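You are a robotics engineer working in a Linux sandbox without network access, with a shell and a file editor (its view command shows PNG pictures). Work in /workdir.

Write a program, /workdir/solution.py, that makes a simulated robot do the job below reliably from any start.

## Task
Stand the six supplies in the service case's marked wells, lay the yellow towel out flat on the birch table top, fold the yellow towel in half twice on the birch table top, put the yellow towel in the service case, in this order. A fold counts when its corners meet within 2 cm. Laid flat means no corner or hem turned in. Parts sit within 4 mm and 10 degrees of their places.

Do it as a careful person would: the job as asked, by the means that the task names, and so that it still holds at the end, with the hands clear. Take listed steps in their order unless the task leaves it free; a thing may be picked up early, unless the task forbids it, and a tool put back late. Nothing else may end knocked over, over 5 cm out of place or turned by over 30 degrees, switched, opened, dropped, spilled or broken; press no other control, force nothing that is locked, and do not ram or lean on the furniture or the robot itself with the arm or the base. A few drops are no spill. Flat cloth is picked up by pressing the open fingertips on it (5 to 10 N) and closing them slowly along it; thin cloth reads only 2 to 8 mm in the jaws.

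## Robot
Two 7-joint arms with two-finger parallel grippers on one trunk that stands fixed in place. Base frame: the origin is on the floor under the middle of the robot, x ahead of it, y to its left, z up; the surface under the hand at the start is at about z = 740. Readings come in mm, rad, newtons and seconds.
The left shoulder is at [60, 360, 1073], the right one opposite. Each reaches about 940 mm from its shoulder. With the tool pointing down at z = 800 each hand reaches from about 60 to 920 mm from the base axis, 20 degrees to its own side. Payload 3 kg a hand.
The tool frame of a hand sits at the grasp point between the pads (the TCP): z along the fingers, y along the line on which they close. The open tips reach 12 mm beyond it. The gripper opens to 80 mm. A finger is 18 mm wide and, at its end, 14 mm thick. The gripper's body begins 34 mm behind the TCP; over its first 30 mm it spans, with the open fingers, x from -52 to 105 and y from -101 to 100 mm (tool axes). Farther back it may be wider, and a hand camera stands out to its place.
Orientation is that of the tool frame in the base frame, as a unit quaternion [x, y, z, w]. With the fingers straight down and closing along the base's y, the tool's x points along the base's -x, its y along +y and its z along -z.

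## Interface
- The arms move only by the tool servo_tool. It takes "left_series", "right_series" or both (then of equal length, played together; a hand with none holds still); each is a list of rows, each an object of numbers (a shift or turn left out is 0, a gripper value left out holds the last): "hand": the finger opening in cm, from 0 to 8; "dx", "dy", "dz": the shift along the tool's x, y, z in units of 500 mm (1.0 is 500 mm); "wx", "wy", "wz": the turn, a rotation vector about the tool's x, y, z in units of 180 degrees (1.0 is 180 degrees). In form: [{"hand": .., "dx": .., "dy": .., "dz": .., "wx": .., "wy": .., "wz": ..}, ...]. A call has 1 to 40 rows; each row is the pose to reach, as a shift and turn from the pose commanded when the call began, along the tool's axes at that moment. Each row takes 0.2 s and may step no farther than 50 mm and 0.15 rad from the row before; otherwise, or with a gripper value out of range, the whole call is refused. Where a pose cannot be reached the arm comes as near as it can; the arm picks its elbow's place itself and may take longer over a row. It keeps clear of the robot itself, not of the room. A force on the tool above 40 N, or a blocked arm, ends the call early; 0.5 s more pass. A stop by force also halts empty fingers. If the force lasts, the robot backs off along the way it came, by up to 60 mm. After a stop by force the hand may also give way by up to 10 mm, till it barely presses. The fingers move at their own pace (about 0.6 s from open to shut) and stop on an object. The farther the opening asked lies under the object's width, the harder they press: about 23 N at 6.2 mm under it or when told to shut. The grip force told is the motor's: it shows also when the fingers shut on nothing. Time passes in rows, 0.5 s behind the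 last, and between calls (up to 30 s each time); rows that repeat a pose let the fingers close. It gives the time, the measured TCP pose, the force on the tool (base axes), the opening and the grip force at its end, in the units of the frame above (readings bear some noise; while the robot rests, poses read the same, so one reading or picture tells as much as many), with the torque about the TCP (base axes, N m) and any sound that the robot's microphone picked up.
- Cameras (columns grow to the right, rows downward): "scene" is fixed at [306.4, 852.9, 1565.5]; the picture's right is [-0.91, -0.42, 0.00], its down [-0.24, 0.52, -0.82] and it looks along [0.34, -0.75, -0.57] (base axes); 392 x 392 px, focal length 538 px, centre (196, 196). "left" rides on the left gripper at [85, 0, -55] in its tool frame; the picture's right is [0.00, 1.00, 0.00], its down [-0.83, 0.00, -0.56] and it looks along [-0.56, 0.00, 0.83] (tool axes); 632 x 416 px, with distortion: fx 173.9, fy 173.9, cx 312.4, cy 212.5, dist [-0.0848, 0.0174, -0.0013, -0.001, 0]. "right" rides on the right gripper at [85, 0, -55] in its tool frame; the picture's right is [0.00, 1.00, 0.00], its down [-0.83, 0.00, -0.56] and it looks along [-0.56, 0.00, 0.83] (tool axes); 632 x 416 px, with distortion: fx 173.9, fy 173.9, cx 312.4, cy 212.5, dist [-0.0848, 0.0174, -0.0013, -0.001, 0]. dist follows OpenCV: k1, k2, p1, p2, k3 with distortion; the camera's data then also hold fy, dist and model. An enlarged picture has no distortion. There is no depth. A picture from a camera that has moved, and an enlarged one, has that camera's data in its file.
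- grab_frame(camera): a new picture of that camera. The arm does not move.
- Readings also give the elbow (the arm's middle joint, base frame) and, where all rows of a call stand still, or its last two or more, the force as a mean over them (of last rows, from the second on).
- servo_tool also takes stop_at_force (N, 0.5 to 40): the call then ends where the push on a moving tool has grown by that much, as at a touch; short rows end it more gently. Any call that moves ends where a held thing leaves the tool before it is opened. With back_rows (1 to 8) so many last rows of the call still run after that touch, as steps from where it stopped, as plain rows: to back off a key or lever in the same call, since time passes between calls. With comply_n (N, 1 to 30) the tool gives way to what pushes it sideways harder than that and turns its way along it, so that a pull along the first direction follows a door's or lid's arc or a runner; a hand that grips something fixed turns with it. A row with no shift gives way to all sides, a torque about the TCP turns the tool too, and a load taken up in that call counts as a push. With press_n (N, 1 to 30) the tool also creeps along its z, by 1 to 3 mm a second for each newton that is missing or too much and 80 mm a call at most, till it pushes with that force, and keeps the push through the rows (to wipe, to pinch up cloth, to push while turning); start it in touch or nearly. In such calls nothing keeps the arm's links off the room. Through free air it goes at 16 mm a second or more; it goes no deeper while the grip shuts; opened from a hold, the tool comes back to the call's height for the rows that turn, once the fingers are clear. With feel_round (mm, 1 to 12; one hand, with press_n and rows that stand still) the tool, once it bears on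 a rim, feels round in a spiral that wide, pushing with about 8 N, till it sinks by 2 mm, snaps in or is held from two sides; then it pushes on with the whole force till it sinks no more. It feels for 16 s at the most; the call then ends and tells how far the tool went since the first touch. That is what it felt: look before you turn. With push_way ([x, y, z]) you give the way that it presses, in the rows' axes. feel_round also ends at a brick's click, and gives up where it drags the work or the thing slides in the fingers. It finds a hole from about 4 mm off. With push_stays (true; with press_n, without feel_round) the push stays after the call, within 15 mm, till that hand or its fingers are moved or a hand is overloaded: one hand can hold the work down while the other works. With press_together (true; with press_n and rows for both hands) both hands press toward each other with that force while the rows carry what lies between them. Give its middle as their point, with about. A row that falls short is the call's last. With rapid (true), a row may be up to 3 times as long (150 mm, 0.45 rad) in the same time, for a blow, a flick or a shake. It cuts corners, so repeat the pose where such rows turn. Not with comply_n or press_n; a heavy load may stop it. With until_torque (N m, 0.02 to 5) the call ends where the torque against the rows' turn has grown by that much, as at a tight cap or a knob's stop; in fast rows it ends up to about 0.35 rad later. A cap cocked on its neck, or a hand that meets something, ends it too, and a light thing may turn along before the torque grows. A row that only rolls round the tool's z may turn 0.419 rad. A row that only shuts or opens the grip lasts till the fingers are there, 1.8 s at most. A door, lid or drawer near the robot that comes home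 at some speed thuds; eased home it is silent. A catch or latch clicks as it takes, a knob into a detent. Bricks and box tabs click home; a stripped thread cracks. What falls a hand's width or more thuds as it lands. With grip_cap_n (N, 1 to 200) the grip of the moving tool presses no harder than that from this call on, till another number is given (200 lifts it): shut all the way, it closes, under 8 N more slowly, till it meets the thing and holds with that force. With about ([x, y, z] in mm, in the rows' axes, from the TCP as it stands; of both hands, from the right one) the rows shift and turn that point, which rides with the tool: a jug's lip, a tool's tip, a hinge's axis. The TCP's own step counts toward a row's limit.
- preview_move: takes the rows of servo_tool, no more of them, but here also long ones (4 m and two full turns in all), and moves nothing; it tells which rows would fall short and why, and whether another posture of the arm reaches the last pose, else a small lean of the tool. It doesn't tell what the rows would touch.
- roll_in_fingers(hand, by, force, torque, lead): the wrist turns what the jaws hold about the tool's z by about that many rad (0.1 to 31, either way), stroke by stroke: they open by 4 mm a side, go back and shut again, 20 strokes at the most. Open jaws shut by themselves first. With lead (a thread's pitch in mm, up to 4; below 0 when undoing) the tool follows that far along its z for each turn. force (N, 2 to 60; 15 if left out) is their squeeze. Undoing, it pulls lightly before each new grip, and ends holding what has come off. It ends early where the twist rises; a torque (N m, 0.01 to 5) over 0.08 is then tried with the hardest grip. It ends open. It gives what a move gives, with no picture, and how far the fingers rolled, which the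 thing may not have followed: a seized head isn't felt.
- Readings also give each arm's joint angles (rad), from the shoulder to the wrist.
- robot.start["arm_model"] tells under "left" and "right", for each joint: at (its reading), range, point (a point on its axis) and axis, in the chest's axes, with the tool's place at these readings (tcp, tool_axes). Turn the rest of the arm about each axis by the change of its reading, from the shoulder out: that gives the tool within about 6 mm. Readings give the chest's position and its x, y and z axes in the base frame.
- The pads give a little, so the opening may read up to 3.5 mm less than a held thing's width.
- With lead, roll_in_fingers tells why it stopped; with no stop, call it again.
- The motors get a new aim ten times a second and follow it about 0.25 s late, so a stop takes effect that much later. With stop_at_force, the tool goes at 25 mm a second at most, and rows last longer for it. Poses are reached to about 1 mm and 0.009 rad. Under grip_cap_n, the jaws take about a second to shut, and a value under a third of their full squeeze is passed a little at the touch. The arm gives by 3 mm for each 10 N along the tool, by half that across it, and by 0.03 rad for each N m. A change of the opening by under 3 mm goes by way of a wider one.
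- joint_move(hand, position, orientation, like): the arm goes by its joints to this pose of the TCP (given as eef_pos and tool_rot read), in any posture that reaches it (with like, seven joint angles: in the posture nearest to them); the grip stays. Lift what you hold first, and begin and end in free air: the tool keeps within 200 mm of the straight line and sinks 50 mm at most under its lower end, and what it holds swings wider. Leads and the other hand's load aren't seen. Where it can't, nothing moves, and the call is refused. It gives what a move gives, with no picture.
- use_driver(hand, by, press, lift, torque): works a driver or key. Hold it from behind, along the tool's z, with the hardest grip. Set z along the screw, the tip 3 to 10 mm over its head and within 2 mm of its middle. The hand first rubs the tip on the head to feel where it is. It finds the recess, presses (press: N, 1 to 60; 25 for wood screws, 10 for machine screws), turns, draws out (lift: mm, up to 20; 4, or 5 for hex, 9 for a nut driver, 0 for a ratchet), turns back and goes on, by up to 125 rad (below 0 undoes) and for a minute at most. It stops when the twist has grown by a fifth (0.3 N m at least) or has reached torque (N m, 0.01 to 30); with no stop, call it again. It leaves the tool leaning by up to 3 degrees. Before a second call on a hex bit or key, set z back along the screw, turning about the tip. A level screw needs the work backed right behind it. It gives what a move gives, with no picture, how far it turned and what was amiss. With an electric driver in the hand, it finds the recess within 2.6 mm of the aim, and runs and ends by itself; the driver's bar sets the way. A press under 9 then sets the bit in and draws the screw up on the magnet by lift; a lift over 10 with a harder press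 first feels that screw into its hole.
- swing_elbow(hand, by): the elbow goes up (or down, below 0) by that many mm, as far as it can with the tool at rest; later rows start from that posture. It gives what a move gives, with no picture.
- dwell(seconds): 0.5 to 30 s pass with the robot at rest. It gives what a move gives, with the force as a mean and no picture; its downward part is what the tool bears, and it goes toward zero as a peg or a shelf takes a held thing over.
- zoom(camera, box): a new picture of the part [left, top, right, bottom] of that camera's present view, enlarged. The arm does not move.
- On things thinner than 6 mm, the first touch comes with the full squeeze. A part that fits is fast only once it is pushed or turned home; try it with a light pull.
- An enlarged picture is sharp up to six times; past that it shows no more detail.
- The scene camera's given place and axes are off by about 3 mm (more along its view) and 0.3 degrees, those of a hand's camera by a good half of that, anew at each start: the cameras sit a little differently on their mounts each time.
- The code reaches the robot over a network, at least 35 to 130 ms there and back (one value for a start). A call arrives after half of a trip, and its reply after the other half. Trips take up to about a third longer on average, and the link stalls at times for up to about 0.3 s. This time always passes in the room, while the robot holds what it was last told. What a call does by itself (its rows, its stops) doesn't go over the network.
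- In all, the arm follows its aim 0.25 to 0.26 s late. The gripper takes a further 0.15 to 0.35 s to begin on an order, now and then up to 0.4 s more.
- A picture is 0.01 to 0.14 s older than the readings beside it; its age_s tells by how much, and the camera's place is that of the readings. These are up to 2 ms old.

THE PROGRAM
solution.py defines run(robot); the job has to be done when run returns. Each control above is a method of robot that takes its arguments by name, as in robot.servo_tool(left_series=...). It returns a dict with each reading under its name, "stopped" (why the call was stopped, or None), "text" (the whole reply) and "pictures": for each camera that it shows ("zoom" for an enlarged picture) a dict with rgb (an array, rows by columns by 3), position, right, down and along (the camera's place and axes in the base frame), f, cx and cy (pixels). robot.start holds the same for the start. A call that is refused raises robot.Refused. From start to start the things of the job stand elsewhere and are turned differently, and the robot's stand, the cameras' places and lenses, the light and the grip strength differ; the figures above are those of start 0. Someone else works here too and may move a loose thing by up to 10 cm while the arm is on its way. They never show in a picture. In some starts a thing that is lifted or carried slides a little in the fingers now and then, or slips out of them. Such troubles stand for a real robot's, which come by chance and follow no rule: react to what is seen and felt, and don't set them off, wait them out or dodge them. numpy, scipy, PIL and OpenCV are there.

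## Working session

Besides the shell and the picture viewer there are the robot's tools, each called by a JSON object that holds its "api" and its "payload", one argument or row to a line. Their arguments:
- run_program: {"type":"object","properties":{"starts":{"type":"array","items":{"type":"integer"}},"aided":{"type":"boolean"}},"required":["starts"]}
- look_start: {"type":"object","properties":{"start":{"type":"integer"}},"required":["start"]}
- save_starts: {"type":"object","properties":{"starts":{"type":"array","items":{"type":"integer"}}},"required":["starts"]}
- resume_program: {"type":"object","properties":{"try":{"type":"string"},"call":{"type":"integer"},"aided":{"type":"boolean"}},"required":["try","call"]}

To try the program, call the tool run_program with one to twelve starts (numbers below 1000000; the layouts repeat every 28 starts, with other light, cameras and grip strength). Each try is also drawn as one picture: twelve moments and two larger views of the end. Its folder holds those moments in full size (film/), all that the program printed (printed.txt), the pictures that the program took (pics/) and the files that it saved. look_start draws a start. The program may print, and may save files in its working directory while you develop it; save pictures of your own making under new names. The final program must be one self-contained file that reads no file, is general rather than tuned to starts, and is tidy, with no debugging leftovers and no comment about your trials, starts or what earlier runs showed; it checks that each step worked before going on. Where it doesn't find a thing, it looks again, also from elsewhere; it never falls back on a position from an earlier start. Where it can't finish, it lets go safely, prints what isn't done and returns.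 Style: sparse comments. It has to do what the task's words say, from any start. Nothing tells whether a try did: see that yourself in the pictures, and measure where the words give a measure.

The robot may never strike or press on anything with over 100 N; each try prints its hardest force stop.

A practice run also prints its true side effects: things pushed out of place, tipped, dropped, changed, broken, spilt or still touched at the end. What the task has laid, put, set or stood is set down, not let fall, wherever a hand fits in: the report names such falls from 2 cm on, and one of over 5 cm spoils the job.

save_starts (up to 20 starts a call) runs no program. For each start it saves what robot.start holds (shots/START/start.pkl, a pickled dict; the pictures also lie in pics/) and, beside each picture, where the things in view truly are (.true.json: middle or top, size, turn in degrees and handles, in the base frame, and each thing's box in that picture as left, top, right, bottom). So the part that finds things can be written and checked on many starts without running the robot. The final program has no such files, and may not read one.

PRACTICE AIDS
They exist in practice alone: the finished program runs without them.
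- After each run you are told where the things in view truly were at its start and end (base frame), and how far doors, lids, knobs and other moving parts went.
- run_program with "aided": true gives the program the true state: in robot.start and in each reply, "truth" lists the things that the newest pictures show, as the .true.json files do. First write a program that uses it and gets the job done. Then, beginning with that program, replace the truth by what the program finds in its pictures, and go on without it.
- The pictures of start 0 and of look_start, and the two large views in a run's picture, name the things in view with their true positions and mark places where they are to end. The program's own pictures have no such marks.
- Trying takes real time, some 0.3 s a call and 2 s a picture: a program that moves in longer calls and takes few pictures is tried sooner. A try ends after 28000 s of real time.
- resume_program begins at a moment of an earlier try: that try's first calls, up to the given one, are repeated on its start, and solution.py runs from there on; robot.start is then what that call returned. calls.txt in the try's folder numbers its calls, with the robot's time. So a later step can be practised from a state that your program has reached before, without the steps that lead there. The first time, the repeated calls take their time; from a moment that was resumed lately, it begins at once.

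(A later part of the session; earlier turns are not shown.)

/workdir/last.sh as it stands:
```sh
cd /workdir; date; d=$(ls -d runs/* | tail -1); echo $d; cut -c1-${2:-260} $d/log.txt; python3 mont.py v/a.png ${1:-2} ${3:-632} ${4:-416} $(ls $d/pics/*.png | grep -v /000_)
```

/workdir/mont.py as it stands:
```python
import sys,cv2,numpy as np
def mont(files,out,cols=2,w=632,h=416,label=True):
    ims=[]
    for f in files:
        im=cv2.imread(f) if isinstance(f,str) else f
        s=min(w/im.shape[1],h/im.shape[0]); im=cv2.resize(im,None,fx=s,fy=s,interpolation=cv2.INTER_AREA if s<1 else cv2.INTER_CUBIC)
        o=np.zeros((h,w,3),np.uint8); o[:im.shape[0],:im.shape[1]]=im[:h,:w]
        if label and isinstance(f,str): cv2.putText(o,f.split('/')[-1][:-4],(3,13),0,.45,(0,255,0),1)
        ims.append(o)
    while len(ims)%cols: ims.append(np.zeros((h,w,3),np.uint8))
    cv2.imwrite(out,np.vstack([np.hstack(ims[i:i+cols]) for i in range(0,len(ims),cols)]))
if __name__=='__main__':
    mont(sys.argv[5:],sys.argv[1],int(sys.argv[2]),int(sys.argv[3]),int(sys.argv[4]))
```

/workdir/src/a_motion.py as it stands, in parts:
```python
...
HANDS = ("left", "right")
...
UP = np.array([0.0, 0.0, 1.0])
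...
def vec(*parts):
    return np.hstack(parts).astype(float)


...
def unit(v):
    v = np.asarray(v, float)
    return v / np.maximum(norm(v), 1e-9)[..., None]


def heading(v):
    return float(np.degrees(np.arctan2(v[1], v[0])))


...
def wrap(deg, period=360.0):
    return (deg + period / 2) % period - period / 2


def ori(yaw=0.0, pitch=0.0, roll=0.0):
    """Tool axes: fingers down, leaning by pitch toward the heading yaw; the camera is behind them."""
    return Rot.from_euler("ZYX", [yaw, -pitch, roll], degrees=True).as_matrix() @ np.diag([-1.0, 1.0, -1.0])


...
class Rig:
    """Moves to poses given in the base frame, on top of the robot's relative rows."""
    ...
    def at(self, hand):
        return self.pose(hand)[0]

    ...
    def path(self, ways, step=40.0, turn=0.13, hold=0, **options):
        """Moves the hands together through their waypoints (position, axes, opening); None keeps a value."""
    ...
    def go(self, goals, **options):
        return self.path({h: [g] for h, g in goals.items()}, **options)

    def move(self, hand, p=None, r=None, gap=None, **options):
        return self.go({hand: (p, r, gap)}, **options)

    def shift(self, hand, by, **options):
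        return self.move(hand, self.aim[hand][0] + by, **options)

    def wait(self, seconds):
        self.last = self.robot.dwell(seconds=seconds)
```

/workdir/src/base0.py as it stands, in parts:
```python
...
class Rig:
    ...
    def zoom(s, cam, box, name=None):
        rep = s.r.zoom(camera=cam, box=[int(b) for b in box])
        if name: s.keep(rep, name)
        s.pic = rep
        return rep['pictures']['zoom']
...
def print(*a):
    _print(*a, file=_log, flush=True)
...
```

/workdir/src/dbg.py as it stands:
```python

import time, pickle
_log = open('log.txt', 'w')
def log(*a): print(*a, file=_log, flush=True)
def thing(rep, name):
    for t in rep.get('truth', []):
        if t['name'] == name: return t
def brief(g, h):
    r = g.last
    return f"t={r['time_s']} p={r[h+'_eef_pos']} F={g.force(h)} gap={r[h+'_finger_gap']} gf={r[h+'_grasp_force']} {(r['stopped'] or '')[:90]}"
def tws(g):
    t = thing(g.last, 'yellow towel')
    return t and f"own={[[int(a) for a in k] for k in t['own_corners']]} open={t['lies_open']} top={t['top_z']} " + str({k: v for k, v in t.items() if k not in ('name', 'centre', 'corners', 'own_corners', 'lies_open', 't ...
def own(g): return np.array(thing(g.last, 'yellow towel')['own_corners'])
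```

View /workdir/runs/009_start2/film.png

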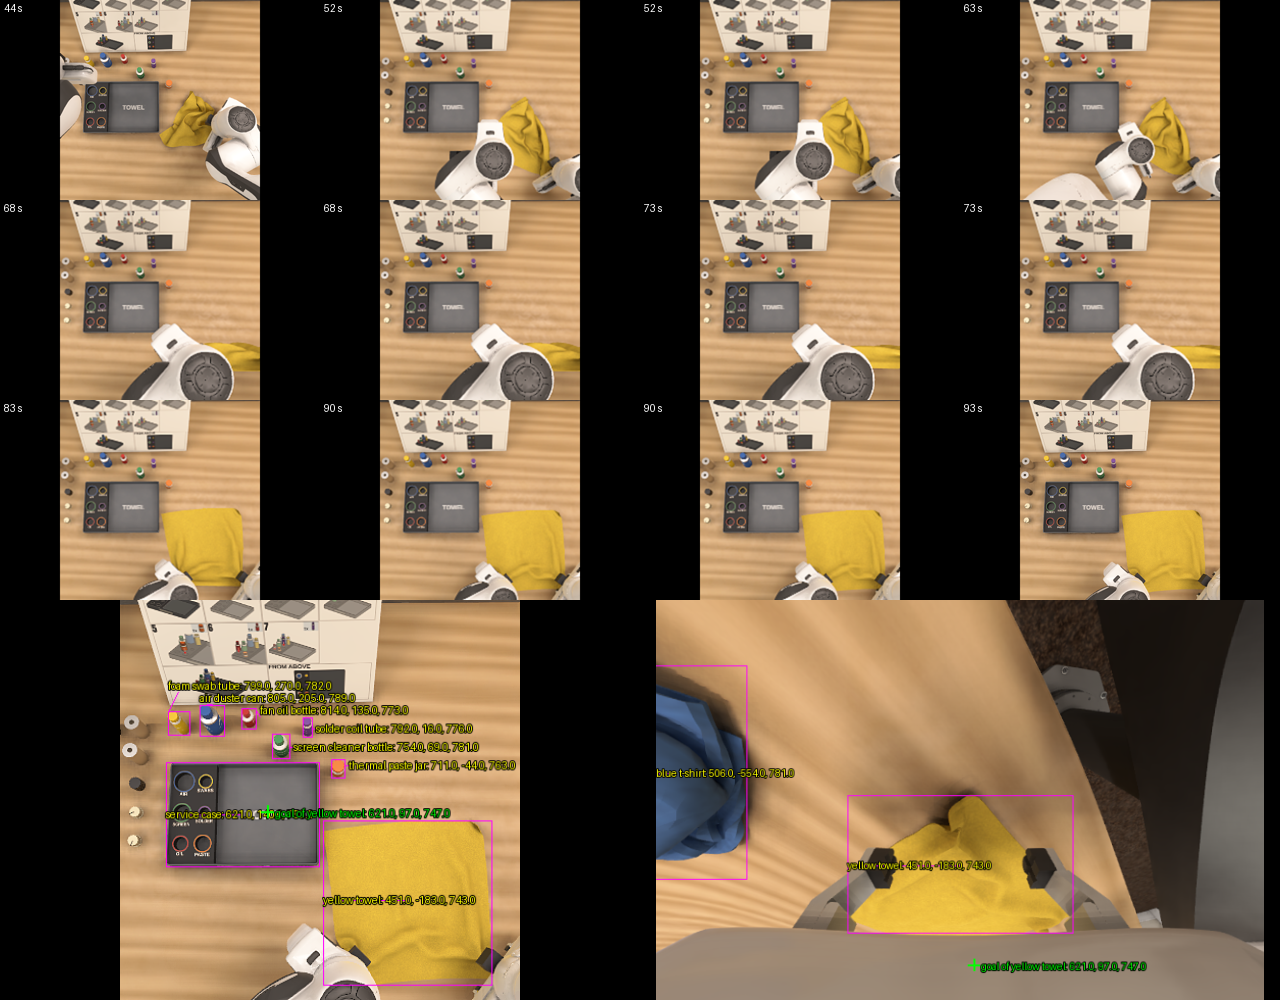

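```bash
cd /workdir; cat >> src/dbg.py <<'E'
class Spy:
    def __init__(s, robot):
        s._r = robot; s.start = robot.start; s.Refused = robot.Refused; s.n = 0; s.truth = robot.start.get('truth')
    def __getattr__(s, name):
        f = getattr(s._r, name)
        def call(**kw):
            try: rep = f(**kw)
            except s._r.Refused as e:
                log('   REFUSED', name, e); raise
            s.n += 1
            s.truth = rep.get('truth') or s.truth
            if name not in ('zoom', 'grab_frame', 'preview_move'):
                extra = [l for l in rep['text'].split('\n') if l and not l.startswith(('left_', 'right_', 'chest', 'time_s', 'left joints', 'right joints', 'stops so far'))]
                if extra: log(f'   [{s.n}]', ' | '.join(extra)[:330])
            return rep
        return call
E
cat > src/e2.py <<'E'
def pinch(g, h, xy, R, gap=56, f=7, cap=200):
    g.move(h, [xy[0], xy[1], 800], R, gap, grip_cap_n=200)
    g.move(h, [xy[0], xy[1], 757])
    g.move(h, hold=4, press_n=f); log(' press', brief(g, h))
    g.move(h, gap=0, hold=0, grip_cap_n=cap, press_n=f); log(' shut', brief(g, h))
    g.move(h, gap=0, grip_cap_n=200); log(' hard', brief(g, h))
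def top(g):
    g.move('right', [520, -190, 1000], ori(0, -30), 80); log(tws(g))
    g.robot.zoom(camera='right', box=[172, 100, 452, 320])
def run(robot):
    robot = Spy(robot)
    g = Rig(robot); log(brief(g, 'left'), brief(g, 'right'))
    g.go({h: (g.aim[h][0] + 100 * UP, None, None) for h in HANDS}, step=20); log(brief(g, 'left'), brief(g, 'right'))
    g.go({h: (g.aim[h][0] + 100 * UP, None, None) for h in HANDS}, step=20); log(brief(g, 'left'), brief(g, 'right'))
    g.move('left', [400, 200, 1000], ori())
    top(g)
    g.wait(15); log(tws(g))
    h = 'right'
    for i, gap, dd in ((1, 56, 40), (2, 50, 34)):
        K = own(g); k = K[i][:2]; d = unit(K[(i + 2) % 4][:2] - k)
        pinch(g, h, k + dd * d, ori(wrap(heading(d), 180)), gap)
        g.shift(h, [0, 0, 30], step=10); log(brief(g, h), tws(g))
        g.robot.zoom(camera=h, box=[182, 170, 442, 340])
        g.move(h, vec(k + (dd - 10) * d, 756), step=10)
        g.move(h, gap=gap + 4, hold=1); log(brief(g, h), tws(g))
        g.shift(h, [0, 0, 30], step=10)
        g.robot.zoom(camera=h, box=[182, 170, 442, 340])
    top(g)
E
cat src/a_motion.py src/dbg.py src/e2.py > solution.py
```

```text
(no output)
```

{"api": "resume_program", "payload": {
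  "try": "009_start2",
  "call": 47,
  "aided": true
}}

```text
start 2: the program ran to its end; ended at 151 s after 30 calls; force stops 0; side effects: none; picture: runs/010_start2/film.png
truly, at the start (base frame, mm): air duster can middle [805.0, 205.0, 789.0], turned -64.0 degrees; screen cleaner bottle middle [754.0, 69.0, 781.0], turned 169.0 degrees; foam swab tube middle [799.0, 270.0, 782.0], turned -26.0 degrees; thermal paste jar middle [711.0, -44.0, 763.0], turned -108.0 degrees; fan oil bottle middle [814.0, 135.0, 773.0], turned -86.0 degrees; solder coil tube middle [792.0, 16.0, 776.0], turned -65.0 degrees; yellow towel middle [572.0, -133.0, 759.0], its own corners [[688.0, -130.0, 744.0], [641.0, -169.0, 741.0], [538.0, -218.0, 741.0], [514.0, -4.0, 741.0]], 29% lying open; birch table top top [661.0, 65.0, 740.0], turned 90.0 degrees; service case top [621.0, 97.0, 747.0], turned 90.0 degrees; tube shield middle [739.0, 355.0, 771.0], turned -90.0 degrees; service case middle [621.0, 140.0, 756.0], turned -90.0 degrees; fuse cap middle [683.0, 355.0, 753.0], turned -90.0 degrees; amplifier knob middle [627.0, 355.0, 749.0], turned -110.0 degrees; amplifier knob middle [571.0, 355.0, 749.0], turned -65.0 degrees; tube shield middle [795.0, 355.0, 771.0], turned -90.0 degrees; amplifier knob middle [627.0, 415.0, 749.0], turned -30.0 degrees
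truly, at the end (base frame, mm): air duster can middle [805.0, 205.0, 789.0], turned -64.0 degrees; screen cleaner bottle middle [754.0, 69.0, 781.0], turned 169.0 degrees; foam swab tube middle [799.0, 270.0, 782.0], turned -26.0 degrees; thermal paste jar middle [711.0, -44.0, 763.0], turned -108.0 degrees; fan oil bottle middle [814.0, 135.0, 773.0], turned -86.0 degrees; solder coil tube middle [792.0, 16.0, 776.0], turned -65.0 degrees; yellow towel middle [459.0, -196.0, 743.0], its own corners [[604.0, -28.0, 741.0], [599.0, -327.0, 761.0], [325.0, -362.0, 754.0], [293.0, -64.0, 741.0]], 92% lying open; birch table top top [661.0, 65.0, 740.0], turned 90.0 degrees; service case top [621.0, 97.0, 747.0], turned 90.0 degrees; service case middle [621.0, 140.0, 756.0], turned -90.0 degrees; amplifier knob middle [571.0, 355.0, 749.0], turned -65.0 degrees; amplifier knob middle [627.0, 355.0, 749.0], turned -110.0 degrees; amplifier knob middle [571.0, 415.0, 749.0], turned -130.0 degrees; amplifier knob middle [627.0, 415.0, 749.0], turned -30.0 degrees; fuse cap middle [683.0, 355.0, 753.0], turned -90.0 degrees; blue t-shirt middle [506.0, -554.0, 781.0], its own corners (two of the hem, then the upper outer ends) [[370.0, -510.0, 742.0], [506.0, -536.0, 741.0], [420.0, -630.0, 743.0], [436.0, -475.0, 741.0]], the middle of its top edge [645.0, -562.0, 749.0], 13% lying open
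```

```bash
bash /workdir/last.sh 3 360 474 312
```

```text
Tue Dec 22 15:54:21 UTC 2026
runs/010_start2
t=89.8 p=[329.4, -69.4, 754.5] F=[-0.13  0.08  0.22] gap=56.0 gf=0.0  t=89.8 p=[328.7, -320.0, 755.4] F=[ 0.09  0.02 -0.06] gap=56.3 gf=0.1 
   [1] right hand out of reach, approached as far as the arm can: row 2 (row 2: the arm would meet the robot's body; short by 4.0 mm and 0.0 rad)
t=91.0 p=[328.6, -69.2, 794.6] F=[ 0.4  0.4 -0.5] gap=56.0 gf=0.1  t=91.0 p=[330.5, -320.6, 791.8] F=[ 0.9  0.4 -0.7] gap=56.3 gf=0.0 
   [2] right hand out of reach, approached as far as the arm can: row 1 (row 1: joint 4 at its end (1 is at the shoulder); short by 18.0 mm and 0.0 rad)
t=91.8 p=[329.1, -69.1, 814.3] F=[ 0.9  0.1 -0.2] gap=56.0 gf=0.0  t=91.8 p=[330.6, -320.2, 793.6] F=[-1.   0.1  0.2] gap=56.3 gf=0.1 
   [4] right hand out of reach, approached as far as the arm can: row 1 (row 1: the arm would meet the robot's body; short by 38.0 mm and 0.122 rad)
own=[[588, -13, 741], [594, -315, 760], [317, -336, 754], [306, -41, 741]] open=0.91 top=760.0 
own=[[588, -13, 741], [594, -315, 760], [317, -336, 754], [306, -41, 741]] open=0.91 top=760.0 
 press t=117.0 p=[566.0, -286.4, 754.0] F=[-1.03 -0.35  4.96] gap=56.0 gf=0.3 
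 shut t=119.4 p=[566.4, -286.2, 754.1] F=[-0.7 -1.6  6.7] gap=1.8 gf=39.9 
 hard t=120.2 p=[566.4, -286.2, 754.1] F=[-0.69 -0.91  6.45] gap=1.8 gf=40.3 
t=121.4 p=[565.3, -286.7, 781.3] F=[0.1 0.5 0.5] gap=1.8 gf=39.9  own=[[607, -33, 741], [587, -325, 757], [335, -354, 745], [303, -43, 741]] open=0.88 top=782.0 
t=128.5 p=[571.6, -294.7, 754.5] F=[-0.13 -0.01  0.65] gap=60.1 gf=0.0  own=[[607, -30, 741], [592, -322, 761], [335, -355, 745], [302, -47, 741]] open=0.92 top=761.0 
 press t=136.0 p=[355.4, -328.2, 754.2] F=[-0.23 -0.6   6.39] gap=50.4 gf=0.0 
 shut t=141.7 p=[355.4, -327.8, 753.8] F=[-3.  -0.9 17.7] gap=2.7 gf=8.4 
 hard t=142.5 p=[355.1, -327.9, 754.2] F=[-1.87 -1.26 10.83] gap=2.7 gf=7.8 
t=143.7 p=[355.9, -325.9, 782.6] F=[-0.3 -0.3  0.7] gap=2.4 gf=7.7  own=[[606, -29, 741], [599, -327, 761], [327, -340, 785], [294, -61, 741]] open=0.9 top=785.0 
t=146.8 p=[351.3, -337.1, 756.8] F=[-0.01  0.    0.05] gap=54.0 gf=0.1  own=[[604, -28, 741], [599, -327, 761], [325, -362, 754], [293, -64, 741]] open=0.92 top=761.0 
own=[[604, -28, 741], [599, -327, 761], [325, -362, 754], [293, -64, 741]] open=0.92 top=761.0 
```

View /workdir/v/a.png

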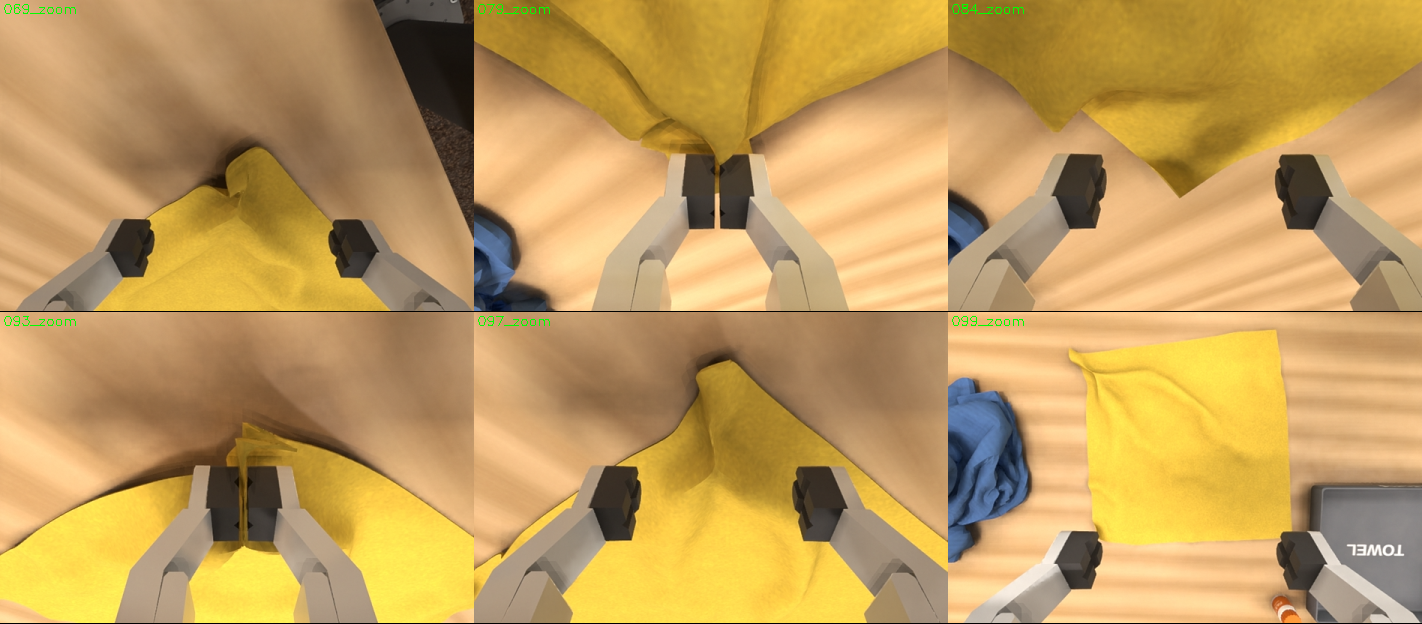

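```bash
cd /workdir; cat >> src/dbg.py <<'E'
def proj(c, P):
    Q = (np.atleast_2d(P) - c['position']) @ np.array([c['right'], c['down'], c['along']]).T
    x, y = Q[:, 0] / Q[:, 2], Q[:, 1] / Q[:, 2]
    return np.c_[x * c['f'] + c['cx'], y * c['f'] + c['cy']]
def peek(g, h, P, yaw=0, pitch=0, dist=170, half=45):
    R = ori(yaw, pitch)
    p = vec(P) - dist * R @ [-0.563, 0, 0.826] - R @ [85, 0, -55]
    g.move(h, p, R, 80)
    g.robot.zoom(camera=h, box=[int(312 - 1.5 * half), 212 - half, int(312 + 1.5 * half), 212 + half])
E
cat > src/e2.py <<'E'
def top(g):
    g.move('right', [540, -190, 1000], ori(0, -30), 80); log(tws(g))
    g.robot.zoom(camera='right', box=[172, 100, 452, 320])
def run(robot):
    robot = Spy(robot)
    g = Rig(robot)
    h = 'right'
    K = own(g)
    peek(g, h, K[1] + [-10, 0, -10], 60, 25, 200, 40)
    peek(g, h, K[1] + [-10, 0, -10], 0, -20, 200, 40)
    g.move(h, [450, -300, 950])
    peek(g, h, K[2] + [15, 15, -10], 100, -20, 200, 40)
    for i in (1, 2):
        K = own(g); k = K[i][:2]; d = unit(K[(i + 2) % 4][:2] - k)
        g.move(h, vec(k + 70 * d, 800), ori(wrap(heading(d), 180)), 10)
        g.move(h, vec(k + 70 * d, 755.5), hold=2); log(brief(g, h))
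        g.move(h, vec(k - (30 if i == 1 else -8) * d, 755), step=6); log(brief(g, h), tws(g))
        g.shift(h, [10, 0, 30]); g.shift(h, [80, 0, 50]); log(tws(g))
    peek(g, h, K[1] + [-10, 0, -10], 0, -20, 200, 40)
    peek(g, h, K[2] + [15, 15, -10], 100, -20, 200, 40)
    top(g)
E
cat src/a_motion.py src/dbg.py src/e2.py > solution.py; tail -1 runs/010_start2/calls.txt
```

```text
77 150.8 s zoom
```

{"api": "resume_program", "payload": {
  "try": "010_start2",
  "call": 76,
  "aided": true
}}

```text
start 2: the program ran to its end; ended at 195 s after 23 calls; force stops 0; side effects: none; picture: runs/011_start2/film.png
truly, at the start (base frame, mm): air duster can middle [805.0, 205.0, 789.0], turned -64.0 degrees; screen cleaner bottle middle [754.0, 69.0, 781.0], turned 169.0 degrees; foam swab tube middle [799.0, 270.0, 782.0], turned -26.0 degrees; thermal paste jar middle [711.0, -44.0, 763.0], turned -108.0 degrees; fan oil bottle middle [814.0, 135.0, 773.0], turned -86.0 degrees; solder coil tube middle [792.0, 16.0, 776.0], turned -65.0 degrees; yellow towel middle [572.0, -133.0, 759.0], its own corners [[688.0, -130.0, 744.0], [641.0, -169.0, 741.0], [538.0, -218.0, 741.0], [514.0, -4.0, 741.0]], 29% lying open; birch table top top [661.0, 65.0, 740.0], turned 90.0 degrees; service case top [621.0, 97.0, 747.0], turned 90.0 degrees; tube shield middle [739.0, 355.0, 771.0], turned -90.0 degrees; service case middle [621.0, 140.0, 756.0], turned -90.0 degrees; fuse cap middle [683.0, 355.0, 753.0], turned -90.0 degrees; amplifier knob middle [627.0, 355.0, 749.0], turned -110.0 degrees; amplifier knob middle [571.0, 355.0, 749.0], turned -65.0 degrees; tube shield middle [795.0, 355.0, 771.0], turned -90.0 degrees; amplifier knob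 middle [627.0, 415.0, 749.0], turned -30.0 degrees
truly, at the end (base frame, mm): air duster can middle [805.0, 205.0, 789.0], turned -64.0 degrees; screen cleaner bottle middle [754.0, 69.0, 781.0], turned 169.0 degrees; foam swab tube middle [799.0, 270.0, 782.0], turned -26.0 degrees; thermal paste jar middle [711.0, -44.0, 763.0], turned -108.0 degrees; fan oil bottle middle [814.0, 135.0, 773.0], turned -86.0 degrees; solder coil tube middle [792.0, 16.0, 776.0], turned -65.0 degrees; yellow towel middle [459.0, -198.0, 742.0], its own corners [[604.0, -28.0, 741.0], [617.0, -338.0, 755.0], [316.0, -365.0, 748.0], [293.0, -64.0, 741.0]], 96% lying open; birch table top top [661.0, 65.0, 740.0], turned 90.0 degrees; service case top [621.0, 97.0, 747.0], turned 90.0 degrees; service case middle [621.0, 140.0, 756.0], turned -90.0 degrees; amplifier knob middle [571.0, 355.0, 749.0], turned -65.0 degrees; amplifier knob middle [627.0, 355.0, 749.0], turned -110.0 degrees; amplifier knob middle [571.0, 415.0, 749.0], turned -130.0 degrees; amplifier knob middle [627.0, 415.0, 749.0], turned -30.0 degrees; fuse cap middle [683.0, 355.0, 753.0], turned -90.0 degrees; blue t-shirt middle [506.0, -554.0, 781.0], its own corners (two of the hem, then the upper outer ends) [[370.0, -510.0, 742.0], [506.0, -536.0, 741.0], [420.0, -630.0, 743.0], [436.0, -475.0, 741.0]], the middle of its top edge [645.0, -562.0, 749.0], 13% lying open
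```

```bash
bash /workdir/last.sh 3 360 474 312
```

```text
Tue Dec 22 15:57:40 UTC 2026
runs/011_start2
t=169.3 p=[546.5, -282.8, 755.3] F=[-0.13 -0.1   0.02] gap=9.3 gf=0.1 
t=173.3 p=[621.4, -345.4, 755.2] F=[-0.2  0.6  0.5] gap=9.3 gf=0.1  own=[[604, -28, 741], [621, -342, 741], [325, -362, 754], [293, -64, 741]] open=0.94 top=756.0 
own=[[604, -28, 741], [616, -338, 755], [325, -362, 754], [293, -64, 741]] open=0.94 top=756.0 
t=179.9 p=[370.5, -308.1, 755.1] F=[ 0.34  0.15 -0.16] gap=9.3 gf=0.1 
t=182.7 p=[330.7, -355.9, 755.5] F=[0.4 0.9 0.6] gap=9.3 gf=0.1  own=[[604, -28, 741], [617, -338, 755], [315, -366, 742], [293, -64, 741]] open=0.96 top=755.0 
own=[[604, -28, 741], [617, -338, 755], [316, -365, 748], [293, -64, 741]] open=0.96 top=755.0 
own=[[604, -28, 741], [617, -338, 755], [316, -365, 748], [293, -64, 741]] open=0.96 top=755.0 
```

View /workdir/v/a.png

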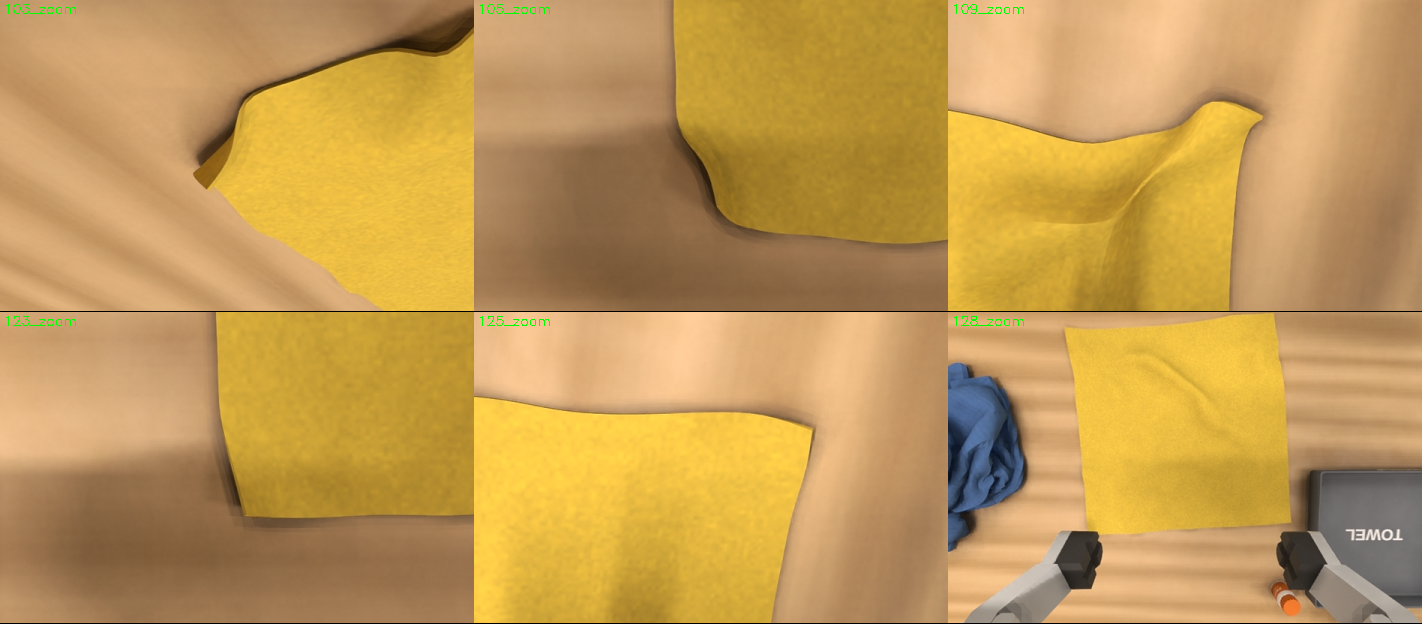

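```bash
cd /workdir; cat > src/e2.py <<'E'
def pinch(g, h, xy, R, gap=56, f=7, cap=200, z=757):
    g.path({h: [([xy[0], xy[1], 790], R, gap), ([xy[0], xy[1], z], R, gap)]}, grip_cap_n=200)
    g.move(h, hold=3, press_n=f); a = g.at(h)[2]; t = g.last['time_s']
    g.move(h, gap=0, hold=0, grip_cap_n=cap, press_n=f); log(' shut', a, round(g.last['time_s'] - t, 1), brief(g, h))
def run(robot):
    robot = Spy(robot)
    g = Rig(robot)
    h = 'right'
    # edge, place along, mode, gap, outer face offset / depth, roll, force
    for e, t, mode, gap, off, roll, f in ((0, .3, 'x', 40, 3, 0, 6), (0, .55, 'x', 50, -8, 0, 6), (0, .8, 'x', 40, -8, 0, 6), (1, .15, 'x', 40, 3, 2, 5), (1, .4, 'x', 60, 5, 0, 6), (1, .65, 'x', 32, -6, 0, 10),
                                       (3, .3, 'p', 30, 10, 0, 6), (3, .55, 'p', 40, 10, 0, 6), (2, .8, 'p', 46, 12, 0, 6)):
        K = own(g)[:, :2]; a, b = K[e], K[(e + 1) % 4]; m = a + t * (b - a); u = unit(b - a); n = np.array([-u[1], u[0]])
        if n @ (K.mean(0) - m) < 0: n = -n
        if mode == 'x':
            yaw = wrap(heading(u) + 10, 180) - 10; R = ori(yaw); s = np.sign(R[:2, 1] @ n); R = ori(yaw, 0, s * roll); p = m + (gap / 2 - off) * n
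        else:
            R = ori(wrap(heading(n) + 10, 180) - 10); p = m + off * n
        log(mode, gap, off, roll)
        pinch(g, h, p, R, gap, f)
        g.shift(h, vec(5 * n, 25), step=10); log(brief(g, h))
        g.robot.zoom(camera=h, box=[212, 200, 412, 330])
        g.move(h, vec(p, 756), step=10)
        g.move(h, gap=gap + 4, hold=1)
        g.shift(h, [0, 0, 30]); log(tws(g))
    g.move('right', [540, -190, 1020], ori(0, -30), 80); log(tws(g))
    g.robot.zoom(camera='right', box=[172, 100, 452, 320])
E
cat src/a_motion.py src/dbg.py src/e2.py > solution.py; tail -2 runs/011_start2/calls.txt
```

```text
98 194.9 s servo_tool
99 195.0 s zoom
```

{"api": "resume_program", "payload": {
  "try": "011_start2",
  "call": 98,
  "aided": true
}}

```text
start 2: the program ran to its end; ended at 304 s after 74 calls; force stops 3, the hardest at 40 N; side effects: none; picture: runs/012_start2/film.png
truly, at the start (base frame, mm): air duster can middle [805.0, 205.0, 789.0], turned -64.0 degrees; screen cleaner bottle middle [754.0, 69.0, 781.0], turned 169.0 degrees; foam swab tube middle [799.0, 270.0, 782.0], turned -26.0 degrees; thermal paste jar middle [711.0, -44.0, 763.0], turned -108.0 degrees; fan oil bottle middle [814.0, 135.0, 773.0], turned -86.0 degrees; solder coil tube middle [792.0, 16.0, 776.0], turned -65.0 degrees; yellow towel middle [572.0, -133.0, 759.0], its own corners [[688.0, -130.0, 744.0], [641.0, -169.0, 741.0], [538.0, -218.0, 741.0], [514.0, -4.0, 741.0]], 29% lying open; birch table top top [661.0, 65.0, 740.0], turned 90.0 degrees; service case top [621.0, 97.0, 747.0], turned 90.0 degrees; tube shield middle [739.0, 355.0, 771.0], turned -90.0 degrees; service case middle [621.0, 140.0, 756.0], turned -90.0 degrees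; fuse cap middle [683.0, 355.0, 753.0], turned -90.0 degrees; amplifier knob middle [627.0, 355.0, 749.0], turned -110.0 degrees; amplifier knob middle [571.0, 355.0, 749.0], turned -65.0 degrees; tube shield middle [795.0, 355.0, 771.0], turned -90.0 degrees; amplifier knob middle [627.0, 415.0, 749.0], turned -30.0 degrees
truly, at the end (base frame, mm): air duster can middle [805.0, 205.0, 789.0], turned -64.0 degrees; screen cleaner bottle middle [754.0, 69.0, 781.0], turned 169.0 degrees; foam swab tube middle [799.0, 270.0, 782.0], turned -26.0 degrees; thermal paste jar middle [711.0, -44.0, 763.0], turned -108.0 degrees; fan oil bottle middle [814.0, 135.0, 773.0], turned -86.0 degrees; solder coil tube middle [792.0, 16.0, 776.0], turned -65.0 degrees; yellow towel middle [487.0, -197.0, 743.0], its own corners [[591.0, -21.0, 741.0], [655.0, -319.0, 754.0], [351.0, -362.0, 749.0], [330.0, -66.0, 741.0]], 89% lying open; birch table top top [661.0, 65.0, 740.0], turned 90.0 degrees; service case top [621.0, 97.0, 747.0], turned 90.0 degrees; service case middle [621.0, 140.0, 756.0], turned -90.0 degrees; amplifier knob middle [571.0, 355.0, 749.0], turned -65.0 degrees; amplifier knob middle [627.0, 355.0, 749.0], turned -110.0 degrees; amplifier knob middle [571.0, 415.0, 749.0], turned -130.0 degrees; amplifier knob middle [627.0, 415.0, 749.0], turned -30.0 degrees; fuse cap middle [683.0, 355.0, 753.0], turned -90.0 degrees; tube shield middle [739.0, 355.0, 771.0], turned -90.0 degrees
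```

```bash
bash /workdir/last.sh 4 200 380 250 | grep -v ^own
```

```text
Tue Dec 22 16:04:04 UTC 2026
runs/012_start2
x 40 3 0
 shut 753.5 1.2 t=200.9 p=[592.0, -123.6, 753.5] F=[1.2 0.5 5.3] gap=2.2 gf=39.8 
t=202.1 p=[587.2, -124.7, 776.2] F=[0.2 0.6 0.6] gap=2.2 gf=40.0 
x 50 -8 0
 shut 753.9 2.4 t=210.6 p=[588.2, -196.8, 753.9] F=[-0.2  0.   6.6] gap=2.1 gf=40.2 
t=211.8 p=[581.4, -197.4, 774.7] F=[0.3 0.2 1. ] gap=2.1 gf=39.4 
x 40 -8 0
 shut 754.0 5.6 t=224.1 p=[608.3, -262.3, 753.8] F=[-0.6  0.2  6.1] gap=3.3 gf=11.1 
t=225.3 p=[602.2, -262.8, 775.2] F=[-0.2 -0.2 -0.4] gap=3.3 gf=11.9 
x 40 3 2
 shut 754.6 5.6 t=239.2 p=[601.3, -308.9, 754.2] F=[ 0.3 -1.6  5. ] gap=2.0 gf=4.5 
t=240.4 p=[599.7, -303.5, 776.6] F=[ 0.4  0.3 -0.9] gap=2.2 gf=4.1 
x 60 5 0
 shut 753.5 2.8 t=249.8 p=[529.6, -317.8, 753.7] F=[ 0.9 -0.3  4.8] gap=2.5 gf=39.9 
t=251.0 p=[528.0, -313.7, 776.1] F=[-0.3  0.3  0.5] gap=2.5 gf=40.5 
x 32 -6 0
   [42] stopped in row 4 (right hand): the force on the tool passed its limit at 40 N (the readings are from after the stop); the commanded pose is now the measured one
   [43] stopped in row 1 (right hand): the force on the tool passed its limit at 40 N (the readings are from after the stop); the commanded pose is now the measured one
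 shut 754.5 1.3 t=259.2 p=[461.3, -345.2, 754.2] F=[ 0.  -0.1  0.7] gap=0.1 gf=31.3 stopped in row 1 (right hand): the force on the tool passed its limit at 40 N (the reading
t=260.4 p=[460.7, -340.4, 779.0] F=[ 0.5 -0.4 -0.4] gap=0.1 gf=30.6 
p 30 10 0
 shut 754.0 2.2 t=271.1 p=[425.2, -74.9, 754.1] F=[0.6 0.6 5.5] gap=1.3 gf=40.7 
t=272.3 p=[425.8, -80.2, 776.0] F=[0.5 0.3 0.6] gap=1.3 gf=39.7 
p 40 10 0
 shut 754.0 5.6 t=284.7 p=[495.7, -65.4, 754.0] F=[1.3 0.4 6.9] gap=2.6 gf=7.2 
t=285.9 p=[495.7, -70.8, 777.0] F=[ 0.3  0.2 -1. ] gap=2.5 gf=7.0 
p 46 12 0
   [66] stopped in row 4 (right hand): the force on the tool passed its limit at 40 N (the readings are from after the stop); the commanded pose is now the measured one
 shut 754.4 2.2 t=296.9 p=[356.0, -126.0, 754.4] F=[ 0.3 -0.2  2.3] gap=2.5 gf=29.8 
t=298.1 p=[360.6, -126.3, 777.4] F=[ 0.5 -0.7  0.3] gap=2.5 gf=30.2 
```

View /workdir/v/a.png

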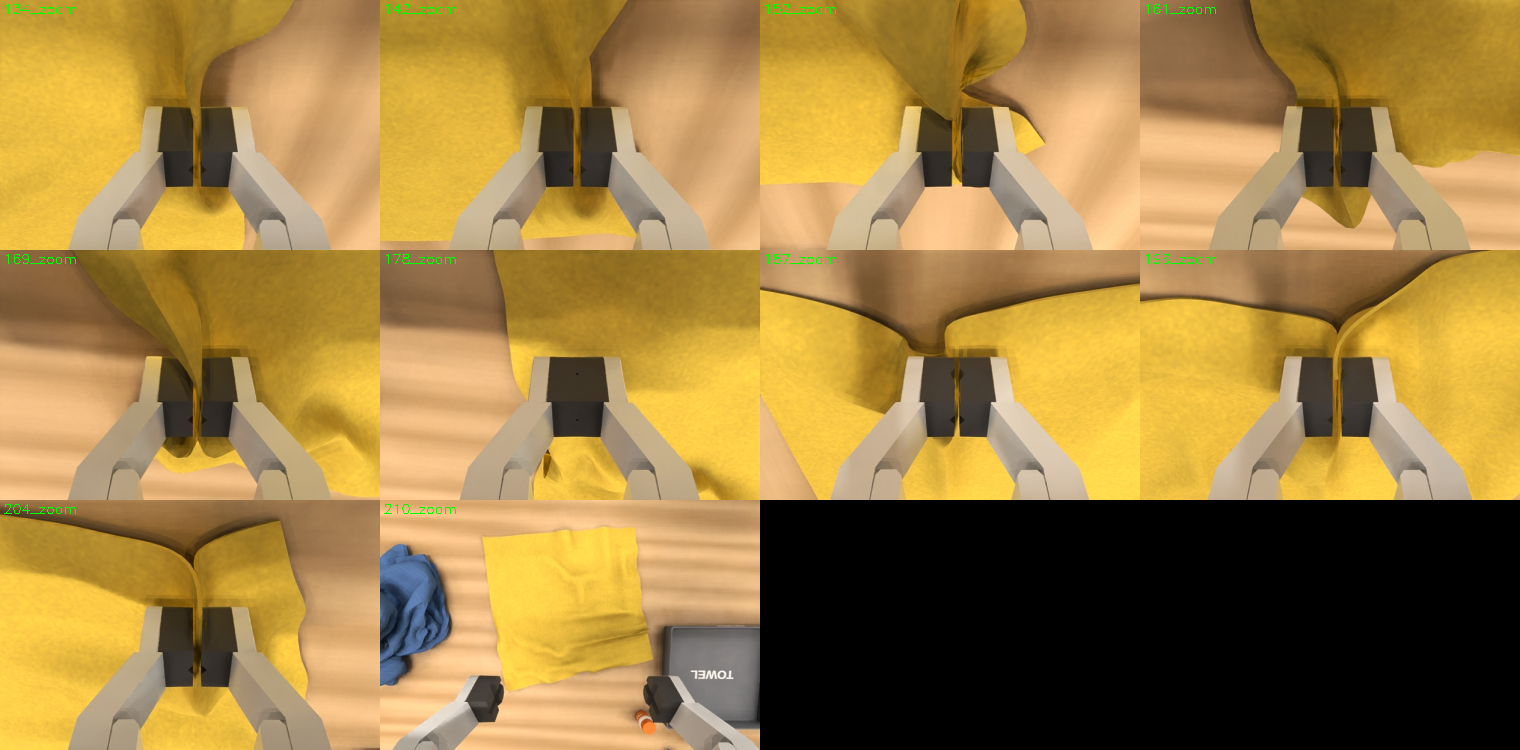

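```bash
cd /workdir; cat > src/e3.py <<'E'
def pinch(g, h, xy, R, gap=56, f=6):
    g.path({h: [([xy[0], xy[1], 790], R, gap), ([xy[0], xy[1], 757], R, gap)]}, grip_cap_n=200)
    g.shift(h, UP * (754 - 0.3 * f - g.at(h)[2]), step=1.5, hold=3); log(' press', brief(g, h)); t = g.last['time_s']
    g.move(h, gap=0, press_n=f); log(' shut', round(g.last['time_s'] - t, 1), brief(g, h))
def top(g):
    g.move('right', [560, -190, 1000], ori(0, -30), 80); log(tws(g))
    g.robot.zoom(camera='right', box=[202, 110, 422, 270])
def run(robot):
    robot = Spy(robot)
    g = Rig(robot)
    K = own(g)[:, :2]
    u = unit(K[0] - K[3] + K[1] - K[2]); v = np.array([-u[1], u[0]]); a = heading(u)
    S = {'left': K[3] + 20 * u - 16 * v, 'right': K[2] + 14 * u + 30 * v}
    E = {'left': K[0] - 30 * u - 16 * v, 'right': K[1] - 14 * u + 30 * v}
    g.move('left', vec(S['left'], 950), ori(a - 90), 44)
    pinch(g, 'left', S['left'], ori(a - 90), 44)
    pinch(g, 'right', S['right'], ori(a, -8), 44)
    ways = {h: [] for h in HANDS}
    for t in np.linspace(0, 1, 13)[1:]:
        for h in HANDS:
            s = (1 - np.cos(np.pi * t)) / 2 * .5 + .5 * t
            ways[h].append((vec(S[h] + s * (E[h] - S[h]), 754 + 8 * t + 105 * np.sin(np.pi * t)), ori(a - 90, 0, 15 * t) if h == 'left' else ori(a, -8 - 42 * t), None))
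    log(ways['left'][-1][1][:, 2])
    g.path({h: w[:6] for h, w in ways.items()}, step=15); log(tws(g))
    g.path({h: w[6:] for h, w in ways.items()}, step=15); log(tws(g))
    for h in HANDS: robot.zoom(camera=h, box=[162, 140, 462, 340])
    g.go({h: (None, None, 30) for h in HANDS}, hold=2); log(tws(g))
    g.go({h: (g.aim[h][0] + vec(15 * u, 40), None, 30) for h in HANDS}, step=10); log(tws(g))
    for h in HANDS: robot.zoom(camera=h, box=[162, 100, 462, 300])
    g.go({h: (g.aim[h][0] + 150 * UP, None, None) for h in HANDS})
    g.move('left', [400, 200, 1000], ori())
    top(g)
E
cat src/a_motion.py src/dbg.py src/e3.py > solution.py; python3 -c "
exec(open('src/a_motion.py').read()); print(ori(-90,0,15)[:,2])"; sed -i 's/ori(a - 90, 0, 15 \* t)/ori(a - 90, 0, -15 * t)/' src/e3.py; cat src/a_motion.py src/dbg.py src/e3.py > solution.py
```

```text
[ 2.58819045e-01  2.77555756e-17 -9.65925826e-01]
```

{"api": "resume_program", "payload": {
  "try": "011_start2",
  "call": 98,
  "aided": true
}}

```text
start 2: the program ran to its end; ended at 230 s after 19 calls; force stops 1, the hardest at 40 N; side effects: none; picture: runs/013_start2/film.png
truly, at the start (base frame, mm): air duster can middle [805.0, 205.0, 789.0], turned -64.0 degrees; screen cleaner bottle middle [754.0, 69.0, 781.0], turned 169.0 degrees; foam swab tube middle [799.0, 270.0, 782.0], turned -26.0 degrees; thermal paste jar middle [711.0, -44.0, 763.0], turned -108.0 degrees; fan oil bottle middle [814.0, 135.0, 773.0], turned -86.0 degrees; solder coil tube middle [792.0, 16.0, 776.0], turned -65.0 degrees; yellow towel middle [572.0, -133.0, 759.0], its own corners [[688.0, -130.0, 744.0], [641.0, -169.0, 741.0], [538.0, -218.0, 741.0], [514.0, -4.0, 741.0]], 29% lying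 open; birch table top top [661.0, 65.0, 740.0], turned 90.0 degrees; service case top [621.0, 97.0, 747.0], turned 90.0 degrees; tube shield middle [739.0, 355.0, 771.0], turned -90.0 degrees; service case middle [621.0, 140.0, 756.0], turned -90.0 degrees; fuse cap middle [683.0, 355.0, 753.0], turned -90.0 degrees; amplifier knob middle [627.0, 355.0, 749.0], turned -110.0 degrees; amplifier knob middle [571.0, 355.0, 749.0], turned -65.0 degrees; tube shield middle [795.0, 355.0, 771.0], turned -90.0 degrees; amplifier knob middle [627.0, 415.0, 749.0], turned -30.0 degrees
truly, at the end (base frame, mm): air duster can middle [805.0, 205.0, 789.0], turned -64.0 degrees; screen cleaner bottle middle [754.0, 69.0, 781.0], turned 169.0 degrees; foam swab tube middle [799.0, 270.0, 782.0], turned -26.0 degrees; thermal paste jar middle [711.0, -44.0, 763.0], turned -108.0 degrees; fan oil bottle middle [814.0, 135.0, 773.0], turned -86.0 degrees; solder coil tube middle [792.0, 16.0, 776.0], turned -65.0 degrees; yellow towel middle [542.0, -189.0, 743.0], its own corners [[584.0, -21.0, 741.0], [621.0, -332.0, 752.0], [569.0, -331.0, 752.0], [568.0, -37.0, 748.0]], 45% lying open; birch table top top [661.0, 65.0, 740.0], turned 90.0 degrees; service case top [621.0, 97.0, 747.0], turned 90.0 degrees; service case middle [621.0, 140.0, 756.0], turned -90.0 degrees; amplifier knob middle [571.0, 355.0, 749.0], turned -65.0 degrees; amplifier knob middle [627.0, 355.0, 749.0], turned -110.0 degrees; amplifier knob middle [571.0, 415.0, 749.0], turned -130.0 degrees; amplifier knob middle [627.0, 415.0, 749.0], turned -30.0 degrees; fuse cap middle [683.0, 355.0, 753.0], turned -90.0 degrees; blue t-shirt middle [506.0, -554.0, 781.0], its own corners (two of the hem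, then the upper outer ends) [[370.0, -510.0, 742.0], [506.0, -536.0, 741.0], [420.0, -630.0, 743.0], [436.0, -475.0, 741.0]], the middle of its top edge [645.0, -562.0, 749.0], 13% lying open
```

```bash
bash /workdir/last.sh 3 200 474 312
```

```text
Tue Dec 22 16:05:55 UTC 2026
runs/013_start2
 press t=201.5 p=[312.6, -78.5, 753.9] F=[-0.06  0.25  2.4 ] gap=44.4 gf=0.1 
 shut 1.6 t=203.1 p=[312.7, -78.6, 753.8] F=[-0.9  1.4  8.7] gap=2.6 gf=40.9 
   [6] stopped in row 7 (right hand): the force on the tool passed its limit at 40 N (the readings are from after the stop); the commanded pose is now the measured one
 press t=207.8 p=[327.0, -333.9, 754.6] F=[-2.33 -0.56 15.78] gap=44.1 gf=0.1 stopped in row 7 (right hand): the force on the tool passed its limit at 40 N (the reading
 shut 2.2 t=210.0 p=[327.1, -333.4, 754.9] F=[0.8 2.8 2.7] gap=2.2 gf=40.2 
[-0.25745851 -0.02650308 -0.96592583]
own=[[584, -21, 741], [618, -330, 755], [440, -335, 846], [440, -50, 852]] open=0.56 top=870.0 
own=[[584, -21, 741], [618, -330, 756], [571, -320, 756], [572, -35, 754]] open=0.45 top=775.0 
own=[[584, -21, 741], [621, -332, 752], [569, -331, 752], [568, -37, 749]] open=0.45 top=763.0 
own=[[584, -21, 741], [621, -332, 752], [569, -331, 752], [568, -37, 748]] open=0.45 top=763.0 
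own=[[584, -21, 741], [621, -332, 752], [569, -331, 752], [568, -37, 748]] open=0.45 top=763.0 
```

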